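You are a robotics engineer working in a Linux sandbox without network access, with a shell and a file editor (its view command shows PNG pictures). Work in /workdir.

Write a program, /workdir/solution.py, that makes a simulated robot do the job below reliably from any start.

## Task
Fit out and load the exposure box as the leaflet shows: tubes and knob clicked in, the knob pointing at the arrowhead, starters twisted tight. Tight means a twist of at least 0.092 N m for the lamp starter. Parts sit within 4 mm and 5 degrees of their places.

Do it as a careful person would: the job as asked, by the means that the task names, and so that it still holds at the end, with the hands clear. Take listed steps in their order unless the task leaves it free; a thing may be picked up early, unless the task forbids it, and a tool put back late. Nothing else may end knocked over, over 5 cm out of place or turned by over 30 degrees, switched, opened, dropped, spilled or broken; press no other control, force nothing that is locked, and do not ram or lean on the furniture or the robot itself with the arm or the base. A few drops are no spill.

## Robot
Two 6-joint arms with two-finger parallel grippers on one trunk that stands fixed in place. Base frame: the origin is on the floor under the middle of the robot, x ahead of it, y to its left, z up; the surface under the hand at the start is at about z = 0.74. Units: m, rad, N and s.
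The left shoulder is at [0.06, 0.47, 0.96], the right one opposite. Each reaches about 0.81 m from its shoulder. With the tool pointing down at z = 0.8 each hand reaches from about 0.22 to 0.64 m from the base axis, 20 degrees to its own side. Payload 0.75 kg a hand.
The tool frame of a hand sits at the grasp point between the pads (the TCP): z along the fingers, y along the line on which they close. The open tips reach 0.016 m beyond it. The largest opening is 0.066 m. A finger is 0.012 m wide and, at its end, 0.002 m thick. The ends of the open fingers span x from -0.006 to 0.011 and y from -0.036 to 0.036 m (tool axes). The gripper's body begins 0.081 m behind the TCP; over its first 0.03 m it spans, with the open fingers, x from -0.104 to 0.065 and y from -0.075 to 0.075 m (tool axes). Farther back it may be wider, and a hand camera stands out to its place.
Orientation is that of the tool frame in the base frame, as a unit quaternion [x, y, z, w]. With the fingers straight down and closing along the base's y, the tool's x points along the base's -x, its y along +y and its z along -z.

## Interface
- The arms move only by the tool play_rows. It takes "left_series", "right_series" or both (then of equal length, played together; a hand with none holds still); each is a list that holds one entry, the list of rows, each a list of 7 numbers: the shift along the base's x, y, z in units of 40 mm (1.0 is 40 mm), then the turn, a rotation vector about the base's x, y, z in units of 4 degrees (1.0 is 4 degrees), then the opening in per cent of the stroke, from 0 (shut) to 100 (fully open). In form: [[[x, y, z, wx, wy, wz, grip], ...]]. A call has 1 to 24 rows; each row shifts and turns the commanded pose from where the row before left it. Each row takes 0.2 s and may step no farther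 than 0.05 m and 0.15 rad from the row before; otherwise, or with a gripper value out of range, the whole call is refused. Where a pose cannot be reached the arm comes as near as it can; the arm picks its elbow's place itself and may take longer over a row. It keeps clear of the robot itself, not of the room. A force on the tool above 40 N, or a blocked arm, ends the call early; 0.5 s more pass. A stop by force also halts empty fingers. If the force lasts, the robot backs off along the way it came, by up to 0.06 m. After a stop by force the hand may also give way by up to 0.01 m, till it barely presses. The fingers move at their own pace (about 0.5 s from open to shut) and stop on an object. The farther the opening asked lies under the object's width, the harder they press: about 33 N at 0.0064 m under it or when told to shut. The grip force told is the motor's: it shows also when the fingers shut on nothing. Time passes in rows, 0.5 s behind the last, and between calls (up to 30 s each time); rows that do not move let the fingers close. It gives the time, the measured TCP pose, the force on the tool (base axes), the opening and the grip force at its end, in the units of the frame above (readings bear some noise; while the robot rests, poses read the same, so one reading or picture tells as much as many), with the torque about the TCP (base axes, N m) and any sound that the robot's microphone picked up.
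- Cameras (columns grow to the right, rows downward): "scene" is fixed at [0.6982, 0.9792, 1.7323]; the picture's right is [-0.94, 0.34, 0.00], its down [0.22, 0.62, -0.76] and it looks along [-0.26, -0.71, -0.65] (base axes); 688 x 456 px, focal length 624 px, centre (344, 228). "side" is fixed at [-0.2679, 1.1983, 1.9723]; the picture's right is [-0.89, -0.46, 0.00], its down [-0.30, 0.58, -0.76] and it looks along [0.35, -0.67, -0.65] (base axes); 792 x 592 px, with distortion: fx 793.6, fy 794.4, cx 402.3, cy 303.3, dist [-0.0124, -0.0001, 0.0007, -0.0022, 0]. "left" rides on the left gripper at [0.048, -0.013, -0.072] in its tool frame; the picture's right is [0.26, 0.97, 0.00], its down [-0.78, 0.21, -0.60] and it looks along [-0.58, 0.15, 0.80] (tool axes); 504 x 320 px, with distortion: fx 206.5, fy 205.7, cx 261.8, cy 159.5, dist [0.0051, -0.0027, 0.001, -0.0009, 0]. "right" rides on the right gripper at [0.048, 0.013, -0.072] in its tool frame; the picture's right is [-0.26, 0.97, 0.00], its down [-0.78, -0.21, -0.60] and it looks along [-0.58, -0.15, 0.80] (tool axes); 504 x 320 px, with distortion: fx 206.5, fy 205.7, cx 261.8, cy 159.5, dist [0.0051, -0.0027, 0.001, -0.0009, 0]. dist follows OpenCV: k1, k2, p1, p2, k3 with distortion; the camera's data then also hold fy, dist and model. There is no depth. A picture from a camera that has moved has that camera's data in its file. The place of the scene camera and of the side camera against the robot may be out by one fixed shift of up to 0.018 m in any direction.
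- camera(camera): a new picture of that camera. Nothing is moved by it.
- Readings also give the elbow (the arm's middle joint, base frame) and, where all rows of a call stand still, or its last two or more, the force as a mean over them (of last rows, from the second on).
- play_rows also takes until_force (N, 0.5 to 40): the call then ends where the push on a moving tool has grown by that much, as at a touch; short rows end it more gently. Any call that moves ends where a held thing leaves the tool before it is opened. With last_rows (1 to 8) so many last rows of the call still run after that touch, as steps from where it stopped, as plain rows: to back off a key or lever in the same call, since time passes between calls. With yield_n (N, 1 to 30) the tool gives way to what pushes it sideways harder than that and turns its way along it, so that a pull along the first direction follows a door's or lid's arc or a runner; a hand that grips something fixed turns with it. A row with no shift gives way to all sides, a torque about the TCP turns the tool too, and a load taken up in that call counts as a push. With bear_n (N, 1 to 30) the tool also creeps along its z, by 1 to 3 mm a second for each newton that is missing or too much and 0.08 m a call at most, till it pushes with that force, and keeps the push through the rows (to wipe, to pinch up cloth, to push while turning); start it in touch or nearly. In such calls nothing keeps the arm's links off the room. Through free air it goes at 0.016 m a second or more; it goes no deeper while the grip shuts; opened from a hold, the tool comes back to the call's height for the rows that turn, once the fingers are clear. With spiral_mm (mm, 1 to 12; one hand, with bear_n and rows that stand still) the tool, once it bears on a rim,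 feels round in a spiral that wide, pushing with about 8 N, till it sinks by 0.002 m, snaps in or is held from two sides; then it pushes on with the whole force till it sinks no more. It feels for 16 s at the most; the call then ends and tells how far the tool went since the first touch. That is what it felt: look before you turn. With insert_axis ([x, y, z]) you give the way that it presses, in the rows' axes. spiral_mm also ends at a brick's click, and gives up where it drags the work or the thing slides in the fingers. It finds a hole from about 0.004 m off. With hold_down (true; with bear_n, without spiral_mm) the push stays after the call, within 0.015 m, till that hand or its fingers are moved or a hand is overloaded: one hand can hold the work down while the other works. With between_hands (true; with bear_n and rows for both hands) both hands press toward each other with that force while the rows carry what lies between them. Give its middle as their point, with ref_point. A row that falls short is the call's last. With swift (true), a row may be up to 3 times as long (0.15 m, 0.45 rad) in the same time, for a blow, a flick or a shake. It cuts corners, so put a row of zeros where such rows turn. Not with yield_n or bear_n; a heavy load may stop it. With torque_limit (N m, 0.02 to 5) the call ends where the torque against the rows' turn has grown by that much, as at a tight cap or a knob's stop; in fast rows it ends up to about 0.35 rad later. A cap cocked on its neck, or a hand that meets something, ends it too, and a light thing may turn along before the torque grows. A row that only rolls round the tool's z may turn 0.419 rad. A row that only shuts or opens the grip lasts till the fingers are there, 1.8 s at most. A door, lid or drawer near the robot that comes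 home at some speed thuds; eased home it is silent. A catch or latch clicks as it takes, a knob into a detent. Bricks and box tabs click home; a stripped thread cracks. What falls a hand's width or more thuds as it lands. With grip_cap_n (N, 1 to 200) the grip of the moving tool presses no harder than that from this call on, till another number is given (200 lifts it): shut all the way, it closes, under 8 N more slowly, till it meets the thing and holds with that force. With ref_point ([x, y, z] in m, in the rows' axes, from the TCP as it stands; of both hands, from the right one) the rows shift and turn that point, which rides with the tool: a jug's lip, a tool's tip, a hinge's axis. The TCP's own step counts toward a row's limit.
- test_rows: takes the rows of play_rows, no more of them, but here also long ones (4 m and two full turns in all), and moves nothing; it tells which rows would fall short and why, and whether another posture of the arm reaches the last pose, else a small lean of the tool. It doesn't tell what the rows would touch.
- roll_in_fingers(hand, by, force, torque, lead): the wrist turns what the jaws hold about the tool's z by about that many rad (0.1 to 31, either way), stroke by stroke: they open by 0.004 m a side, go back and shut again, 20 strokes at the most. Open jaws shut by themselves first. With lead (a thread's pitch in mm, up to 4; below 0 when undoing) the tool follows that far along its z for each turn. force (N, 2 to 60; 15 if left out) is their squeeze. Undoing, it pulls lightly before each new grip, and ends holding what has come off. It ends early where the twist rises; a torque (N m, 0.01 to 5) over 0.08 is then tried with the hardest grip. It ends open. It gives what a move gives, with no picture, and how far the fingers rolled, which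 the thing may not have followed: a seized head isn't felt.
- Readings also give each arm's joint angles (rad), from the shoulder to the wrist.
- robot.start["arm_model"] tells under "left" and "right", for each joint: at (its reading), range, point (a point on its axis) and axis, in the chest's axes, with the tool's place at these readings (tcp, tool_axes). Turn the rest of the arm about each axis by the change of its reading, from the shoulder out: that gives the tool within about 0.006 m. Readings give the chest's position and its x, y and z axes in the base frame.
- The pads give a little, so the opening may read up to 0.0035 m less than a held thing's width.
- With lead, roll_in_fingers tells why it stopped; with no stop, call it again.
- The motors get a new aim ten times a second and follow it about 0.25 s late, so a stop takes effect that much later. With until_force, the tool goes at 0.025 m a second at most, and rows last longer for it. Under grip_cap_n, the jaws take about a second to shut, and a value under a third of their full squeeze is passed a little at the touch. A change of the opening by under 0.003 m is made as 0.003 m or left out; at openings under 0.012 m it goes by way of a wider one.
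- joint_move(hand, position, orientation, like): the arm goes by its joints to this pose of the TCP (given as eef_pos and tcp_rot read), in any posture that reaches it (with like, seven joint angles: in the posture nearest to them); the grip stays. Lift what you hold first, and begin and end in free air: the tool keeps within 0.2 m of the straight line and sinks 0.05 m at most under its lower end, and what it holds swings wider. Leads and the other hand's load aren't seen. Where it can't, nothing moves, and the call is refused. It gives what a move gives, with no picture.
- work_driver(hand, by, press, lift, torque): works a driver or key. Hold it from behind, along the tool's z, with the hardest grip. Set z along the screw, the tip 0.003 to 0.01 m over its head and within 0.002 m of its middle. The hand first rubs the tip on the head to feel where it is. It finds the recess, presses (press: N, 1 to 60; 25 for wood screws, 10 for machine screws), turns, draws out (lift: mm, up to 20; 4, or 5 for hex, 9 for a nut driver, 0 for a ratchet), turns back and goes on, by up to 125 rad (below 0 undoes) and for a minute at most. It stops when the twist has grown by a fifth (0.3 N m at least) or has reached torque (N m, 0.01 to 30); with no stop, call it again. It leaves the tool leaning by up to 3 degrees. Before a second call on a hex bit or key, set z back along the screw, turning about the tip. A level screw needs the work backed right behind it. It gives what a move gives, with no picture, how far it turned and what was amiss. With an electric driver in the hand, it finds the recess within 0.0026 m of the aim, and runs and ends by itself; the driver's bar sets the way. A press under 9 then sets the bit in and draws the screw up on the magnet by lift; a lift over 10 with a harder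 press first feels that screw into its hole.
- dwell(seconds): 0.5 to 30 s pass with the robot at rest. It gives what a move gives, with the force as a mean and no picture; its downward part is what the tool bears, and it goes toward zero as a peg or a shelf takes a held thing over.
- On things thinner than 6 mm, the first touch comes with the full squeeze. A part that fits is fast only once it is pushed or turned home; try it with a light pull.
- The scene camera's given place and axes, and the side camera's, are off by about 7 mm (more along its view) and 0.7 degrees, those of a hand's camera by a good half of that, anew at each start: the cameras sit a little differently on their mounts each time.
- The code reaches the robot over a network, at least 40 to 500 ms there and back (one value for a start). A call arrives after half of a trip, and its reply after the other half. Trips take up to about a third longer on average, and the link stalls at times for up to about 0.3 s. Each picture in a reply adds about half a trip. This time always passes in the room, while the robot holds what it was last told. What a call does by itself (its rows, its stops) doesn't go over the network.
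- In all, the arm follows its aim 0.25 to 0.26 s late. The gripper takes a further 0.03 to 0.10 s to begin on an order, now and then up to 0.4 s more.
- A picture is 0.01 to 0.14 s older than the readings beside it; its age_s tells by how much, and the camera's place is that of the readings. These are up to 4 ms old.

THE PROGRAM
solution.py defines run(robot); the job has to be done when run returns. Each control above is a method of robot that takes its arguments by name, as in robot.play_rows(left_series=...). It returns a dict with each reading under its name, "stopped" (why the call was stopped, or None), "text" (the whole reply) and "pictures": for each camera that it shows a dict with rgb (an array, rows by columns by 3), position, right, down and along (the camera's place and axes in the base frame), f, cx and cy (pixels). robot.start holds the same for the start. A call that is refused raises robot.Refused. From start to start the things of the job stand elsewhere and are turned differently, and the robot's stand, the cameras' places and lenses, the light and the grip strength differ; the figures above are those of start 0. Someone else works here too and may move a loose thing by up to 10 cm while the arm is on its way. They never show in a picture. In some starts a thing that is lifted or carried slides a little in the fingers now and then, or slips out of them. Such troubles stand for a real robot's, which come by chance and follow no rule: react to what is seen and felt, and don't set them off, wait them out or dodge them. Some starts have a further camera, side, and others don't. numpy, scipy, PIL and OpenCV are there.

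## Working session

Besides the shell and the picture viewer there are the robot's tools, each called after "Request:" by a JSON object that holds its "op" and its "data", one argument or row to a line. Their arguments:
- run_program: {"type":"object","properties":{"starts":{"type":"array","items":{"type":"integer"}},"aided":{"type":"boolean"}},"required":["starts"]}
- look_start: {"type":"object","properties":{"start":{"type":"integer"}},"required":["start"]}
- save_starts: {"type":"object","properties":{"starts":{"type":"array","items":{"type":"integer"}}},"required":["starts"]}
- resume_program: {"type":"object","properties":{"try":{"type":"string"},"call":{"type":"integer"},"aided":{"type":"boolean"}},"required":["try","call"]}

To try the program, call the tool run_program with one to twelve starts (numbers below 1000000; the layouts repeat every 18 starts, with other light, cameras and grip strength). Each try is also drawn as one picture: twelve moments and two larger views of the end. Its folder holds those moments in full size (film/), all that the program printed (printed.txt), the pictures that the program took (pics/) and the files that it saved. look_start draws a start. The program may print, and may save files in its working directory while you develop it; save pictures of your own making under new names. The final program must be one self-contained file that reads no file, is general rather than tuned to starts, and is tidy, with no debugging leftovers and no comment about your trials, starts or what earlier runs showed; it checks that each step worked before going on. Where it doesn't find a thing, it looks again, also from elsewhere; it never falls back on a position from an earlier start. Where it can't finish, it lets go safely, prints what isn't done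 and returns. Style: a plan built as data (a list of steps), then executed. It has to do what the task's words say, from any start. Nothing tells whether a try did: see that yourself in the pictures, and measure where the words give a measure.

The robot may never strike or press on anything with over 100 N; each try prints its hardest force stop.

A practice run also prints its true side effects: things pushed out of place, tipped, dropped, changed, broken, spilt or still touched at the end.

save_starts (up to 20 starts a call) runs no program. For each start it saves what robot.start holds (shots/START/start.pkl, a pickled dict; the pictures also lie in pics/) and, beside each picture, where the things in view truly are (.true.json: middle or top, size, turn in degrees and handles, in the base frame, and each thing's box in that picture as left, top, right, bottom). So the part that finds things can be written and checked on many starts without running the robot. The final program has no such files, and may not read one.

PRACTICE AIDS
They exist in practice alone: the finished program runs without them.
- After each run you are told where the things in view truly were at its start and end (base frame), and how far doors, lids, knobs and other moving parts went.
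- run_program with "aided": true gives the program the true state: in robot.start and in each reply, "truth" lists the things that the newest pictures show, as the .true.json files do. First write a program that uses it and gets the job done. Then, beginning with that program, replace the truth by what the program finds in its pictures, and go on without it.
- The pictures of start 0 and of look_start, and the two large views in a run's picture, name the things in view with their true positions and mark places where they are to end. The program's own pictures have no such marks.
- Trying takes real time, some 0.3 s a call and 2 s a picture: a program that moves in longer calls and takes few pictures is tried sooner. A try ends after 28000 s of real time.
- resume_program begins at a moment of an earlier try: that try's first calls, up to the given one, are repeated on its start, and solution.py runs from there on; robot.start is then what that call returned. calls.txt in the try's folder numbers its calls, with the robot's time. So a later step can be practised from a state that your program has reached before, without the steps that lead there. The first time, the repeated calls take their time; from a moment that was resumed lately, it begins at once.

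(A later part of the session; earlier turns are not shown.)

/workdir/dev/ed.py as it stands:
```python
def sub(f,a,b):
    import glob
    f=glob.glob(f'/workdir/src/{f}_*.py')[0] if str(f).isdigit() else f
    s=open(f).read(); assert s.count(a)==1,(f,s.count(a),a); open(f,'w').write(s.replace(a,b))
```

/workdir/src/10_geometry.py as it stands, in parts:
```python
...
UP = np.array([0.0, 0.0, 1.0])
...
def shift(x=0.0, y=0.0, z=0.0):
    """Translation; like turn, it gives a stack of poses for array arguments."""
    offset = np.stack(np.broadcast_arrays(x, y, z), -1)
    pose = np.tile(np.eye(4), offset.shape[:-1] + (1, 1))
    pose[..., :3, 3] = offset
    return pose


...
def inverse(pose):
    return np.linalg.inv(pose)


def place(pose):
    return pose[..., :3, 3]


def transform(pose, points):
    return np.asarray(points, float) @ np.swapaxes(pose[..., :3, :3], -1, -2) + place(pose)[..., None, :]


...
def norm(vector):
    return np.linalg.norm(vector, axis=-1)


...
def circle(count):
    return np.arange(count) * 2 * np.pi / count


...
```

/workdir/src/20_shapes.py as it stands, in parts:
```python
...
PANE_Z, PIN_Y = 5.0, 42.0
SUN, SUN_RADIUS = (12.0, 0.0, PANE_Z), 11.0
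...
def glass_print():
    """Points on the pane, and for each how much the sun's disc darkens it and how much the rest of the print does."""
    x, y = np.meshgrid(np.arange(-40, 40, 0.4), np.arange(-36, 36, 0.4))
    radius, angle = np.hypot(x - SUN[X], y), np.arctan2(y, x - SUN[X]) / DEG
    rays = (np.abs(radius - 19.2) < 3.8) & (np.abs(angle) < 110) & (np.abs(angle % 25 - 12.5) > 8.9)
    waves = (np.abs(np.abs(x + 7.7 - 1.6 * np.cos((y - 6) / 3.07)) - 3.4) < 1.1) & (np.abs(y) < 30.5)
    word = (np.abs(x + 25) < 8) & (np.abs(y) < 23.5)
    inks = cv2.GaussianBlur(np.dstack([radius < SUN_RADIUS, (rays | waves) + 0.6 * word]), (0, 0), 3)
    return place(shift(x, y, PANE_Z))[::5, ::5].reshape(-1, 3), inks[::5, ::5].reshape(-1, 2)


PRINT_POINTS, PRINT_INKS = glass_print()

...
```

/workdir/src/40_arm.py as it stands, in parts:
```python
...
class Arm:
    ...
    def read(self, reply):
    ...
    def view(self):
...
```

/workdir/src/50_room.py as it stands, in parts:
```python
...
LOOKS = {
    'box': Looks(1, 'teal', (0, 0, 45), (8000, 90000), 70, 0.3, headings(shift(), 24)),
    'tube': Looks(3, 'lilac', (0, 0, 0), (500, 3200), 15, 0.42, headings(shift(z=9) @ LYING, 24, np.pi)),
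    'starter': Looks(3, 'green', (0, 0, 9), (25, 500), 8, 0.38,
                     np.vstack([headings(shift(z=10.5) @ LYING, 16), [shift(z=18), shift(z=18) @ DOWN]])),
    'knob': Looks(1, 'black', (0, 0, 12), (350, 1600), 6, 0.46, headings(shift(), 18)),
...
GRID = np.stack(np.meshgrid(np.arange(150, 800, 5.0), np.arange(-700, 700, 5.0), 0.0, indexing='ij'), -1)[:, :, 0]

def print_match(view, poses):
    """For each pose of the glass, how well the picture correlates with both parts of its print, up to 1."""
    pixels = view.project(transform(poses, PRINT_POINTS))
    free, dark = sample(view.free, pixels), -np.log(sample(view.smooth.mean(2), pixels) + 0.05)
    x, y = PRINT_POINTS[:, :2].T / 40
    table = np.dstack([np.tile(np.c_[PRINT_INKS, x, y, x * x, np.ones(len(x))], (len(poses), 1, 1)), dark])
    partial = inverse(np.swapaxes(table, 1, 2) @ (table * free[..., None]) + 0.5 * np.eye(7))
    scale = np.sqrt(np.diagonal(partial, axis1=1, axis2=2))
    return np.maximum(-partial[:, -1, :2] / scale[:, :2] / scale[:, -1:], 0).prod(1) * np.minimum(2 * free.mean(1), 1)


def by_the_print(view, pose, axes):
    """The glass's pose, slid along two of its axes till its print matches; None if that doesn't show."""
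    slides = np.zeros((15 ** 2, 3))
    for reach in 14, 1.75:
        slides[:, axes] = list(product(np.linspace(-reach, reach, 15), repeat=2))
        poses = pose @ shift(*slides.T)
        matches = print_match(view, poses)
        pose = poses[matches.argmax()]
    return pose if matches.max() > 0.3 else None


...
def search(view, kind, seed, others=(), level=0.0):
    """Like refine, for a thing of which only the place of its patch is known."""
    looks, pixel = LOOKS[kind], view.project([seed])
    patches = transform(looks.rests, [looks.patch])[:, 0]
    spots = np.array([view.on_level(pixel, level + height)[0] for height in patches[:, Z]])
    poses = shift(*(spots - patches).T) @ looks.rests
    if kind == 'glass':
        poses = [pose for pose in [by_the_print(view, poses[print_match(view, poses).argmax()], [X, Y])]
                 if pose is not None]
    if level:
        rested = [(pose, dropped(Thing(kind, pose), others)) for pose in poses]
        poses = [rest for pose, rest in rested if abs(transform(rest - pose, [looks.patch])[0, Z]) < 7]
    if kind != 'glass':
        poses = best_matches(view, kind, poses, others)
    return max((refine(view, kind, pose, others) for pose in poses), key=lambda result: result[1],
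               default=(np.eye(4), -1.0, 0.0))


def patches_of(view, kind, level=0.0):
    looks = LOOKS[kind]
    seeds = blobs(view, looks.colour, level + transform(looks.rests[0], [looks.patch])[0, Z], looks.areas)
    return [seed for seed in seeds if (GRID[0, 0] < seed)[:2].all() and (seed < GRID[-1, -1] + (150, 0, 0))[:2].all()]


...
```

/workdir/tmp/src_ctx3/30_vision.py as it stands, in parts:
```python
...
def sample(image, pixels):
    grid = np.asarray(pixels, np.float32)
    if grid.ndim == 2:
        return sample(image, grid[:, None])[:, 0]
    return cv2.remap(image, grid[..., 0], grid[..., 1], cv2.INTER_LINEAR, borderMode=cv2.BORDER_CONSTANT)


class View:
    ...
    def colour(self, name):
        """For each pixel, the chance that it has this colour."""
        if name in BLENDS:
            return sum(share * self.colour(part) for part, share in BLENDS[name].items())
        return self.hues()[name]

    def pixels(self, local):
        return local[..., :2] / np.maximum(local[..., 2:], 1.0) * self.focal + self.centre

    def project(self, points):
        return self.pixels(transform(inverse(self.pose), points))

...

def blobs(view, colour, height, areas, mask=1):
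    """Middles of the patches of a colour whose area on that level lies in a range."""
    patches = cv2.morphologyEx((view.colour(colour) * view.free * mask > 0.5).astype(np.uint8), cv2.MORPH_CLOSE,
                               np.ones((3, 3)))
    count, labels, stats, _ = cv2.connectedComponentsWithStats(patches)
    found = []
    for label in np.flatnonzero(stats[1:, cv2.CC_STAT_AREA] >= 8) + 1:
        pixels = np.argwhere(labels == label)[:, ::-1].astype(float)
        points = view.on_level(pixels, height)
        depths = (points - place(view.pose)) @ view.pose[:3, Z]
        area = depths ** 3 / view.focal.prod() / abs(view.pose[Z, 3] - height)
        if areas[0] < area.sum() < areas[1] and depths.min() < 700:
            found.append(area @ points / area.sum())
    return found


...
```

```bash
cd /workdir; python - <<'E'
exec(open('dev/ed.py').read())
sub(50,'''def patches_of(view, kind, level=0.0):
    looks = LOOKS[kind]
    seeds = blobs(view, looks.colour, level + transform(looks.rests[0], [looks.patch])[0, Z], looks.areas)
''','''def dark_discs(view, height):
    """The middles of what looks like the sun of the glass on that level."""
    spots = cv2.resize(GRID, None, fx=2.5, fy=2.5) + height * UP
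    local = transform(inverse(view.pose), spots)
    light = np.log(sample(view.smooth.mean(2), view.pixels(local)) + 0.05)
    disc = cv2.circle(np.ones((15, 15), np.float32), (7, 7), int(SUN_RADIUS / 2), 0, -1)
    match = np.pad(cv2.matchTemplate(light, disc, cv2.TM_CCOEFF_NORMED), 7)
    seen = (sample(view.free, view.pixels(local)) > 0.5) & (local[..., Z] > 50) & (norm(local) < 700)
    return spots[seen & (match > 0.65) & (match == cv2.dilate(match, np.ones((9, 9))))]


def patches_of(view, kind, level=0.0):
    looks = LOOKS[kind]
    height = level + transform(looks.rests[0], [looks.patch])[0, Z]
    seeds = dark_discs(view, height) if kind == 'glass' else blobs(view, looks.colour, height, looks.areas)
''')
sub(50,'''        poses = [pose for pose in [by_the_print(view, poses[print_match(view, poses).argmax()], [X, Y])]
                 if pose is not None]
''','''        matches = print_match(view, poses)
        poses = poses[(matches == matches.max()) & (matches > 0.25)]
''')
sub(30,"def blobs(view, colour, height, areas, mask=1):","def blobs(view, colour, height, areas):")
sub(30,'''    patches = cv2.morphologyEx((view.colour(colour) * view.free * mask > 0.5).astype(np.uint8), cv2.MORPH_CLOSE,
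                               np.ones((3, 3)))
''','''    patches = (view.colour(colour) * view.free > 0.5).astype(np.uint8)
    patches = cv2.morphologyEx(patches, cv2.MORPH_CLOSE, np.ones((3, 3)))
''')
E
python tmp/t88.py glass 022_start36:87,89,93 023_start36:196,198 023_start53:95,97 022_start39:100
```

```text
022_start36 87 true [(array([354.83,  23.52,  54.  ]), 1)]
   34 [366.5  28.5  39. ] -> [0. 0. 0.] tilt 0 score -1.00 seen 0.00 doubt 77273
   46 [366.5  24.5  51. ] -> [355.65  23.61  52.32] tilt 1 score 0.36 seen 0.75 doubt 525
   58 [368.5  22.5  63. ] -> [355.65  23.62  52.32] tilt 1 score 0.36 seen 0.75 doubt 525
  gate 70 [368.5  18.5  75. ] [False, False, False, True]
  1.5s
022_start36 89 true [(array([354.83,  23.52,  54.  ]), 1)]
   34 [366.5  24.5  39. ] -> [0. 0. 0.] tilt 0 score -1.00 seen 0.00 doubt 77961
   46 [366.5  22.5  51. ] -> [0. 0. 0.] tilt 0 score -1.00 seen 0.00 doubt 77961
   58 [366.5  22.5  63. ] -> [0. 0. 0.] tilt 0 score -1.00 seen 0.00 doubt 77961
  gate 70 [368.5  20.5  75. ] [False, False, False, True]
  0.8s
022_start36 93 true [(array([354.83,  23.52,  54.  ]), 1)]
   34 [366.5  24.5  39. ] -> [0. 0. 0.] tilt 0 score -1.00 seen 0.00 doubt 81792
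   46 [366.5  22.5  51. ] -> [0. 0. 0.] tilt 0 score -1.00 seen 0.00 doubt 81792
   58 [368.5  22.5  63. ] -> [0. 0. 0.] tilt 0 score -1.00 seen 0.00 doubt 81792
  gate 70 [368.5  20.5  75. ] [False, False, False, True]
  0.7s
023_start36 196 true [(array([354.3 ,   9.79,  54.  ]), 0)]
   34 [366.5  12.5  39. ] -> [0. 0. 0.] tilt 0 score -1.00 seen 0.00 doubt 77605
   46 [366.5  10.5  51. ] -> [0. 0. 0.] tilt 0 score -1.00 seen 0.00 doubt 77605
   58 [366.5   8.5  63. ] -> [0. 0. 0.] tilt 0 score -1.00 seen 0.00 doubt 77605
  gate 70 [368.5   4.5  75. ] [False, False, False, True]
  1.1s
023_start36 198 true [(array([354.3 ,   9.79,  54.  ]), 0)]
   34 [366.5   6.5  39. ] -> [0. 0. 0.] tilt 0 score -1.00 seen 0.00 doubt 79912
   46 [368.5   6.5  51. ] -> [0. 0. 0.] tilt 0 score -1.00 seen 0.00 doubt 79912
   58 [368.5   8.5  63. ] -> [355.34   8.79  51.06] tilt 2 score 0.36 seen 0.92 doubt 438
  gate 70 [370.5   8.5  75. ] [False, False, False, True]
  2.5s
023_start53 95 true [(array([548.72, 280.29,   0.  ]), 0)]
   0 [536.5 280.5   5. ] -> [549.14 279.6   -0.08] tilt 1 score 0.74 seen 0.92 doubt 863
   10 [532.5 270.5  15. ] -> [0. 0. 0.] tilt 0 score -1.00 seen 0.00 doubt 79274
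  1.2s
023_start53 97 true [(array([548.72, 280.29,   0.  ]), 0)]
   0 [536.5 280.5   5. ] -> [548.26 279.08  -0.53] tilt 1 score 0.67 seen 0.75 doubt 489
   10 [536.5 280.5  15. ] -> [0. 0. 0.] tilt 0 score -1.00 seen 0.00 doubt 158837
   22 [536.5 280.5  27. ] -> [0. 0. 0.] tilt 0 score -1.00 seen 0.00 doubt 158837
  0.7s
022_start39 100 true [(array([432.79, 102.21,  46.  ]), 0)]
   34 [448.5 102.5  39. ] -> [0. 0. 0.] tilt 0 score -1.00 seen 0.00 doubt 84577
   46 [444.5 102.5  51. ] -> [433.18 102.69  47.05] tilt 2 score 0.56 seen 0.82 doubt 333
   58 [440.5 102.5  63. ] -> [0. 0. 0.] tilt 0 score -1.00 seen 0.00 doubt 84577
  1.2s
```

```bash
cd /workdir; python - <<'E'
exec(open('dev/ed.py').read())
s=open('src/50_room.py').read(); a=s.index('def print_match'); b=s.index('def by_the_print')
s=s[:a]+'''def print_match(view, poses):
    """For each pose of the glass, how well the picture correlates with both parts of its print, up to 1."""
    pixels = view.project(transform(poses, PRINT_POINTS))
    span = int(2.5 * SUN_RADIUS * view.focal[X] / max(place(inverse(view.pose) @ poses[0])[Z], 60)) | 1
    marks = cv2.morphologyEx(np.log(view.smooth.mean(2) + 0.05), cv2.MORPH_BLACKHAT, np.ones((span, span)))
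    free = sample(view.free, pixels)
    table = np.dstack([np.tile(PRINT_INKS, (len(poses), 1, 1)), np.ones(free.shape), sample(marks, pixels)])
    partial = inverse(np.swapaxes(table, 1, 2) @ (table * free[..., None]) + 0.5 * np.eye(4))
    scale = np.sqrt(np.diagonal(partial, axis1=1, axis2=2))
    return np.maximum(-partial[:, -1, :2] / scale[:, :2] / scale[:, -1:], 0).prod(1) * np.minimum(2 * free.mean(1), 1)


'''+s[b:]
open('src/50_room.py','w').write(s)
E
python tmp/t88.py glass 022_start36:87,89,93 023_start36:196,198 023_start53:95,97 022_start39:100 | grep -v "score -1"; python tmp/t85.py
```

```text
022_start36 87 true [(array([354.83,  23.52,  54.  ]), 1)]
  gate 70 [368.5  18.5  75. ] [False, False, False, True]
  1.2s
022_start36 89 true [(array([354.83,  23.52,  54.  ]), 1)]
  gate 70 [368.5  20.5  75. ] [False, False, False, True]
  0.9s
022_start36 93 true [(array([354.83,  23.52,  54.  ]), 1)]
  gate 70 [368.5  20.5  75. ] [False, False, False, True]
  0.8s
023_start36 196 true [(array([354.3 ,   9.79,  54.  ]), 0)]
   46 [ 346.5 -143.5   51. ] -> [ 358.99 -146.25   48.02] tilt 6 score 0.24 seen 0.45 doubt 1505
   46 [366.5  10.5  51. ] -> [355.04   8.84  53.69] tilt 0 score 0.53 seen 0.79 doubt 456
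   58 [366.5   8.5  63. ] -> [355.05   8.84  53.68] tilt 0 score 0.53 seen 0.79 doubt 456
  gate 70 [368.5   4.5  75. ] [False, False, False, True]
  1.9s
023_start36 198 true [(array([354.3 ,   9.79,  54.  ]), 0)]
   58 [368.5   8.5  63. ] -> [354.69   8.87  50.06] tilt 1 score 0.32 seen 0.92 doubt 439
  gate 70 [370.5   8.5  75. ] [False, False, False, True]
  2.5s
023_start53 95 true [(array([548.72, 280.29,   0.  ]), 0)]
   0 [536.5 280.5   5. ] -> [549.14 279.6   -0.08] tilt 1 score 0.76 seen 0.92 doubt 863
  1.2s
023_start53 97 true [(array([548.72, 280.29,   0.  ]), 0)]
   0 [536.5 280.5   5. ] -> [548.26 279.08  -0.53] tilt 1 score 0.69 seen 0.75 doubt 489
  0.8s
022_start39 100 true [(array([432.79, 102.21,  46.  ]), 0)]
   46 [444.5 102.5  51. ] -> [433.18 102.69  47.05] tilt 2 score 0.57 seen 0.82 doubt 333
  1.2s
0 inbox 0 full 0 19 [0.1  0.24 0.64 0.68 0.75] wrong [0.24 0.28 0.31]
0 inbox 0 full 1 15 [0.38 0.52 0.61 0.67 0.74] wrong [0.21 0.28 0.29]
0 inbox 1 full 1 14 [0.25 0.39 0.5  0.56 0.63] wrong [0.17 0.23 0.25]
200 inbox 0 full 0 5 [0.   0.03 0.14 0.15 0.83] wrong [0.1  0.26 0.29]
200 inbox 0 full 1 11 [0.   0.   0.01 0.69 0.81] wrong [0.18 0.32 0.32]
200 inbox 1 full 0 20 [0.   0.   0.03 0.36 0.85] wrong [0.17 0.25 0.27]
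200 inbox 1 full 1 40 [0.16 0.45 0.6  0.68 0.78] wrong [0.21 0.25 0.37]
300 inbox 0 full 0 26 [0.   0.   0.27 0.57 0.82] wrong [0.22 0.32 0.35]
300 inbox 0 full 1 55 [0.   0.03 0.72 0.77 0.83] wrong [0.3  0.32 0.34]
300 inbox 1 full 0 5 [0.04 0.14 0.52 0.59 0.69] wrong [0.22 0.35 0.37]
300 inbox 1 full 1 3 [0.36 0.36 0.36 0.36 0.4 ] wrong [0.14 0.18 0.18]
400 inbox 0 full 0 17 [0.   0.02 0.09 0.44 0.74] wrong [0.15 0.33 0.39]
400 inbox 0 full 1 36 [0.   0.   0.62 0.71 0.84] wrong [0.29 0.33 0.35]
[('017_start0', 67, 0.02), ('017_start0', 83, 0.09), ('017_start0', 98, 0.16), ('017_start3', 347, 0.25), ('017_start8', 25, 0.09), ('018_start20', 48, 0.02), ('018_start20', 61, 0.11), ('018_start20', 63, 0.1), ('018_start20', 65, 0.04), ('018_start20', 67, 0.0), ('018_start20', 69, 0.0), ('018_start30', 426, 0.04), ('019_start18', 25, 0.22), ('019_start18', 67, 0.27), ('019_start29', 25, 0.13), ('022_start36', 87, 0.24), ('022_start36', 89, 0.16), ('022_start36', 93, 0.18), ('022_start36', 161, 0.25), ('022_start36', 164, 0.01)]
```

```bash
cd /workdir; python - <<'E'
exec(open('dev/ed.py').read())
s=open('src/50_room.py').read(); a=s.index('def print_match'); b=s.index('def by_the_print')
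s=s[:a]+'''def correlation(a, b, weights):
    a, b = (x - (x * weights).sum(-1, keepdims=True) / (weights.sum(-1, keepdims=True) + 1e-6) for x in (a, b))
    return (a * b * weights).sum(-1) / np.sqrt((a * a * weights).sum(-1) * (b * b * weights).sum(-1) + 1)


def print_match(view, poses):
    """For each pose of the glass, how well the picture has both the sun's disc and the print's strokes, up to 1."""
    pixels = view.project(transform(poses, PRINT_POINTS))
    scale = view.focal[X] / max(place(inverse(view.pose) @ poses[0])[Z], 60)
    light, free = np.log(view.smooth.mean(2) + 0.05), sample(view.free, pixels)
    strokes = cv2.morphologyEx(light, cv2.MORPH_BLACKHAT, np.ones((int(6 * scale + 3) | 1,) * 2))
    strokes = cv2.GaussianBlur(np.minimum(strokes, 0.4), (0, 0), scale)
    in_sun = norm(PRINT_POINTS - SUN) < 1.35 * SUN_RADIUS
    return (np.maximum(correlation(PRINT_INK, -sample(light, pixels), free * in_sun), 0) * np.minimum(2 * free.mean(1), 1)
            * correlation(PRINT_INK, sample(strokes, pixels), free * ~in_sun))


'''+s[b:]
open('src/50_room.py','w').write(s)
sub(20,'''    """Points on the pane, and for each how much the sun's disc darkens it and how much the rest of the print does."""''','''    """Points on the pane, and how dark its print is around each: a sun with rays, two waves and a word."""''')
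sub(20,'''    inks = cv2.GaussianBlur(np.dstack([radius < SUN_RADIUS, (rays | waves) + 0.6 * word]), (0, 0), 3)
    return place(shift(x, y, PANE_Z))[::5, ::5].reshape(-1, 3), inks[::5, ::5].reshape(-1, 2)
''','''    ink = cv2.GaussianBlur((rays | waves | (radius < SUN_RADIUS)) + 0.6 * word, (0, 0), 3)
    return place(shift(x, y, PANE_Z))[::5, ::5].reshape(-1, 3), ink[::5, ::5].ravel()
''')
sub(20,'PRINT_POINTS, PRINT_INKS =','PRINT_POINTS, PRINT_INK =')
E
python tmp/t88.py glass 022_start36:87,89,93 023_start36:196,198 023_start53:95,97 022_start39:100 | grep -v "score -1"; python tmp/t85.py
```

```text
022_start36 87 true [(array([354.83,  23.52,  54.  ]), 1)]
   46 [366.5  24.5  51. ] -> [355.73  23.1   52.71] tilt 1 score 0.44 seen 0.74 doubt 525
   58 [368.5  22.5  63. ] -> [355.72  23.13  52.69] tilt 1 score 0.44 seen 0.74 doubt 525
  gate 70 [368.5  18.5  75. ] [False, False, False, True]
  1.7s
022_start36 89 true [(array([354.83,  23.52,  54.  ]), 1)]
   46 [366.5  22.5  51. ] -> [355.56  21.66  54.03] tilt 1 score 0.56 seen 0.79 doubt 397
   58 [366.5  22.5  63. ] -> [355.56  21.66  54.03] tilt 1 score 0.56 seen 0.79 doubt 397
  gate 70 [368.5  20.5  75. ] [False, False, False, True]
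  1.4s
022_start36 93 true [(array([354.83,  23.52,  54.  ]), 1)]
   46 [366.5  22.5  51. ] -> [355.29  23.56  53.17] tilt 1 score 0.48 seen 0.76 doubt 372
   58 [368.5  22.5  63. ] -> [355.1   22.21  53.82] tilt 0 score 0.53 seen 0.75 doubt 373
  gate 70 [368.5  20.5  75. ] [False, False, False, True]
  1.3s
023_start36 196 true [(array([354.3 ,   9.79,  54.  ]), 0)]
   46 [366.5  10.5  51. ] -> [355.04   8.84  53.69] tilt 0 score 0.67 seen 0.79 doubt 456
   58 [366.5   8.5  63. ] -> [355.05   8.84  53.68] tilt 0 score 0.67 seen 0.79 doubt 456
  gate 70 [368.5   4.5  75. ] [False, False, False, True]
  1.8s
023_start36 198 true [(array([354.3 ,   9.79,  54.  ]), 0)]
   34 [340.5 306.5  39. ] -> [347.45 297.98  28.12] tilt 1 score 0.15 seen 0.87 doubt 777
   46 [368.5   6.5  51. ] -> [356.22   8.1   53.96] tilt 0 score 0.39 seen 0.92 doubt 434
   58 [368.5   8.5  63. ] -> [354.69   8.86  50.02] tilt 1 score 0.37 seen 0.92 doubt 440
  gate 70 [370.5   8.5  75. ] [False, False, False, True]
  3.1s
023_start53 95 true [(array([548.72, 280.29,   0.  ]), 0)]
   0 [536.5 280.5   5. ] -> [549.16 279.6   -0.08] tilt 1 score 0.77 seen 0.92 doubt 863
  1.3s
023_start53 97 true [(array([548.72, 280.29,   0.  ]), 0)]
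   0 [536.5 280.5   5. ] -> [548.26 279.08  -0.53] tilt 1 score 0.78 seen 0.75 doubt 489
  0.8s
022_start39 100 true [(array([432.79, 102.21,  46.  ]), 0)]
   46 [438.5 -29.5  51. ] -> [449.21 -32.89  49.04] tilt 5 score 0.10 seen 0.59 doubt 954
   46 [444.5 102.5  51. ] -> [433.18 102.69  47.05] tilt 2 score 0.65 seen 0.82 doubt 333
  1.4s
0 inbox 0 full 0 19 [0.58 0.6  0.85 0.87 0.92] wrong [0.41 0.44 0.46]
0 inbox 0 full 1 15 [0.55 0.75 0.85 0.86 0.92] wrong [0.39 0.44 0.45]
0 inbox 1 full 1 14 [0.52 0.71 0.84 0.86 0.9 ] wrong [0.4  0.43 0.43]
200 inbox 0 full 0 5 [0.   0.01 0.04 0.13 0.92] wrong [0.12 0.38 0.4 ]
200 inbox 0 full 1 11 [ 0.    0.   -0.    0.8   0.88] wrong [0.34 0.4  0.41]
200 inbox 1 full 0 20 [0.   0.01 0.2  0.7  0.94] wrong [0.3  0.42 0.42]
200 inbox 1 full 1 40 [0.38 0.66 0.8  0.87 0.91] wrong [0.35 0.41 0.42]
300 inbox 0 full 0 26 [0.   0.01 0.41 0.77 0.92] wrong [0.33 0.45 0.46]
300 inbox 0 full 1 55 [0.   0.02 0.75 0.85 0.92] wrong [0.38 0.41 0.41]
300 inbox 1 full 0 5 [0.31 0.38 0.65 0.77 0.86] wrong [0.4  0.51 0.52]
300 inbox 1 full 1 3 [0.57 0.58 0.62 0.68 0.75] wrong [0.29 0.31 0.31]
400 inbox 0 full 0 17 [0.01 0.03 0.1  0.6  0.83] wrong [0.32 0.45 0.45]
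400 inbox 0 full 1 36 [0.   0.   0.69 0.76 0.9 ] wrong [0.37 0.41 0.44]
[('017_start0', 83, 0.18), ('017_start0', 98, 0.21), ('017_start8', 25, 0.05), ('018_start20', 48, 0.01), ('018_start20', 61, 0.07), ('018_start20', 63, 0.09), ('018_start20', 65, 0.03), ('018_start20', 67, 0.01), ('018_start20', 69, 0.0), ('019_start18', 25, 0.25), ('019_start29', 25, 0.1), ('022_start36', 164, 0.2)]
```

```bash
cd /workdir && wc -l src/* && cat build.sh && ls dev
```

```text
  133 src/10_geometry.py
  194 src/20_shapes.py
  281 src/30_vision.py
  165 src/40_arm.py
  285 src/50_room.py
  107 src/60_motion.py
  168 src/65_survey.py
  135 src/70_planning.py
  144 src/80_handling.py
  204 src/85_fitting.py
   17 src/88_plan.py
   27 src/90_main.py
 1860 total
#!/bin/bash
# build.sh [dev files]  -> solution.py ; without an argument the final program
cd /workdir
files=$(ls src/[1-9]*.py); if [ -n "$1" ]; then files="$files dev/tools.py $*"; fi
python - $files <<'P'
import sys
open('solution.py','w').write('\n\n\n'.join(open(f).read().strip('\n') for f in sys.argv[1:])+'\n')
P
python -c "import ast;ast.parse(open('/workdir/solution.py').read())" && wc -l solution.py
all.py
base0.py
boxgeo.py
common.py
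e10.py
e2.py
e20.py
e21.py
e3.py
e4.py
e5.py
e6.py
e7.py
e8.py
e9.py
ed.py
kin.py
lib.py
logs.py
mock.py
pv.py
rec.py
tools.py
tr.py
vis0.py
```

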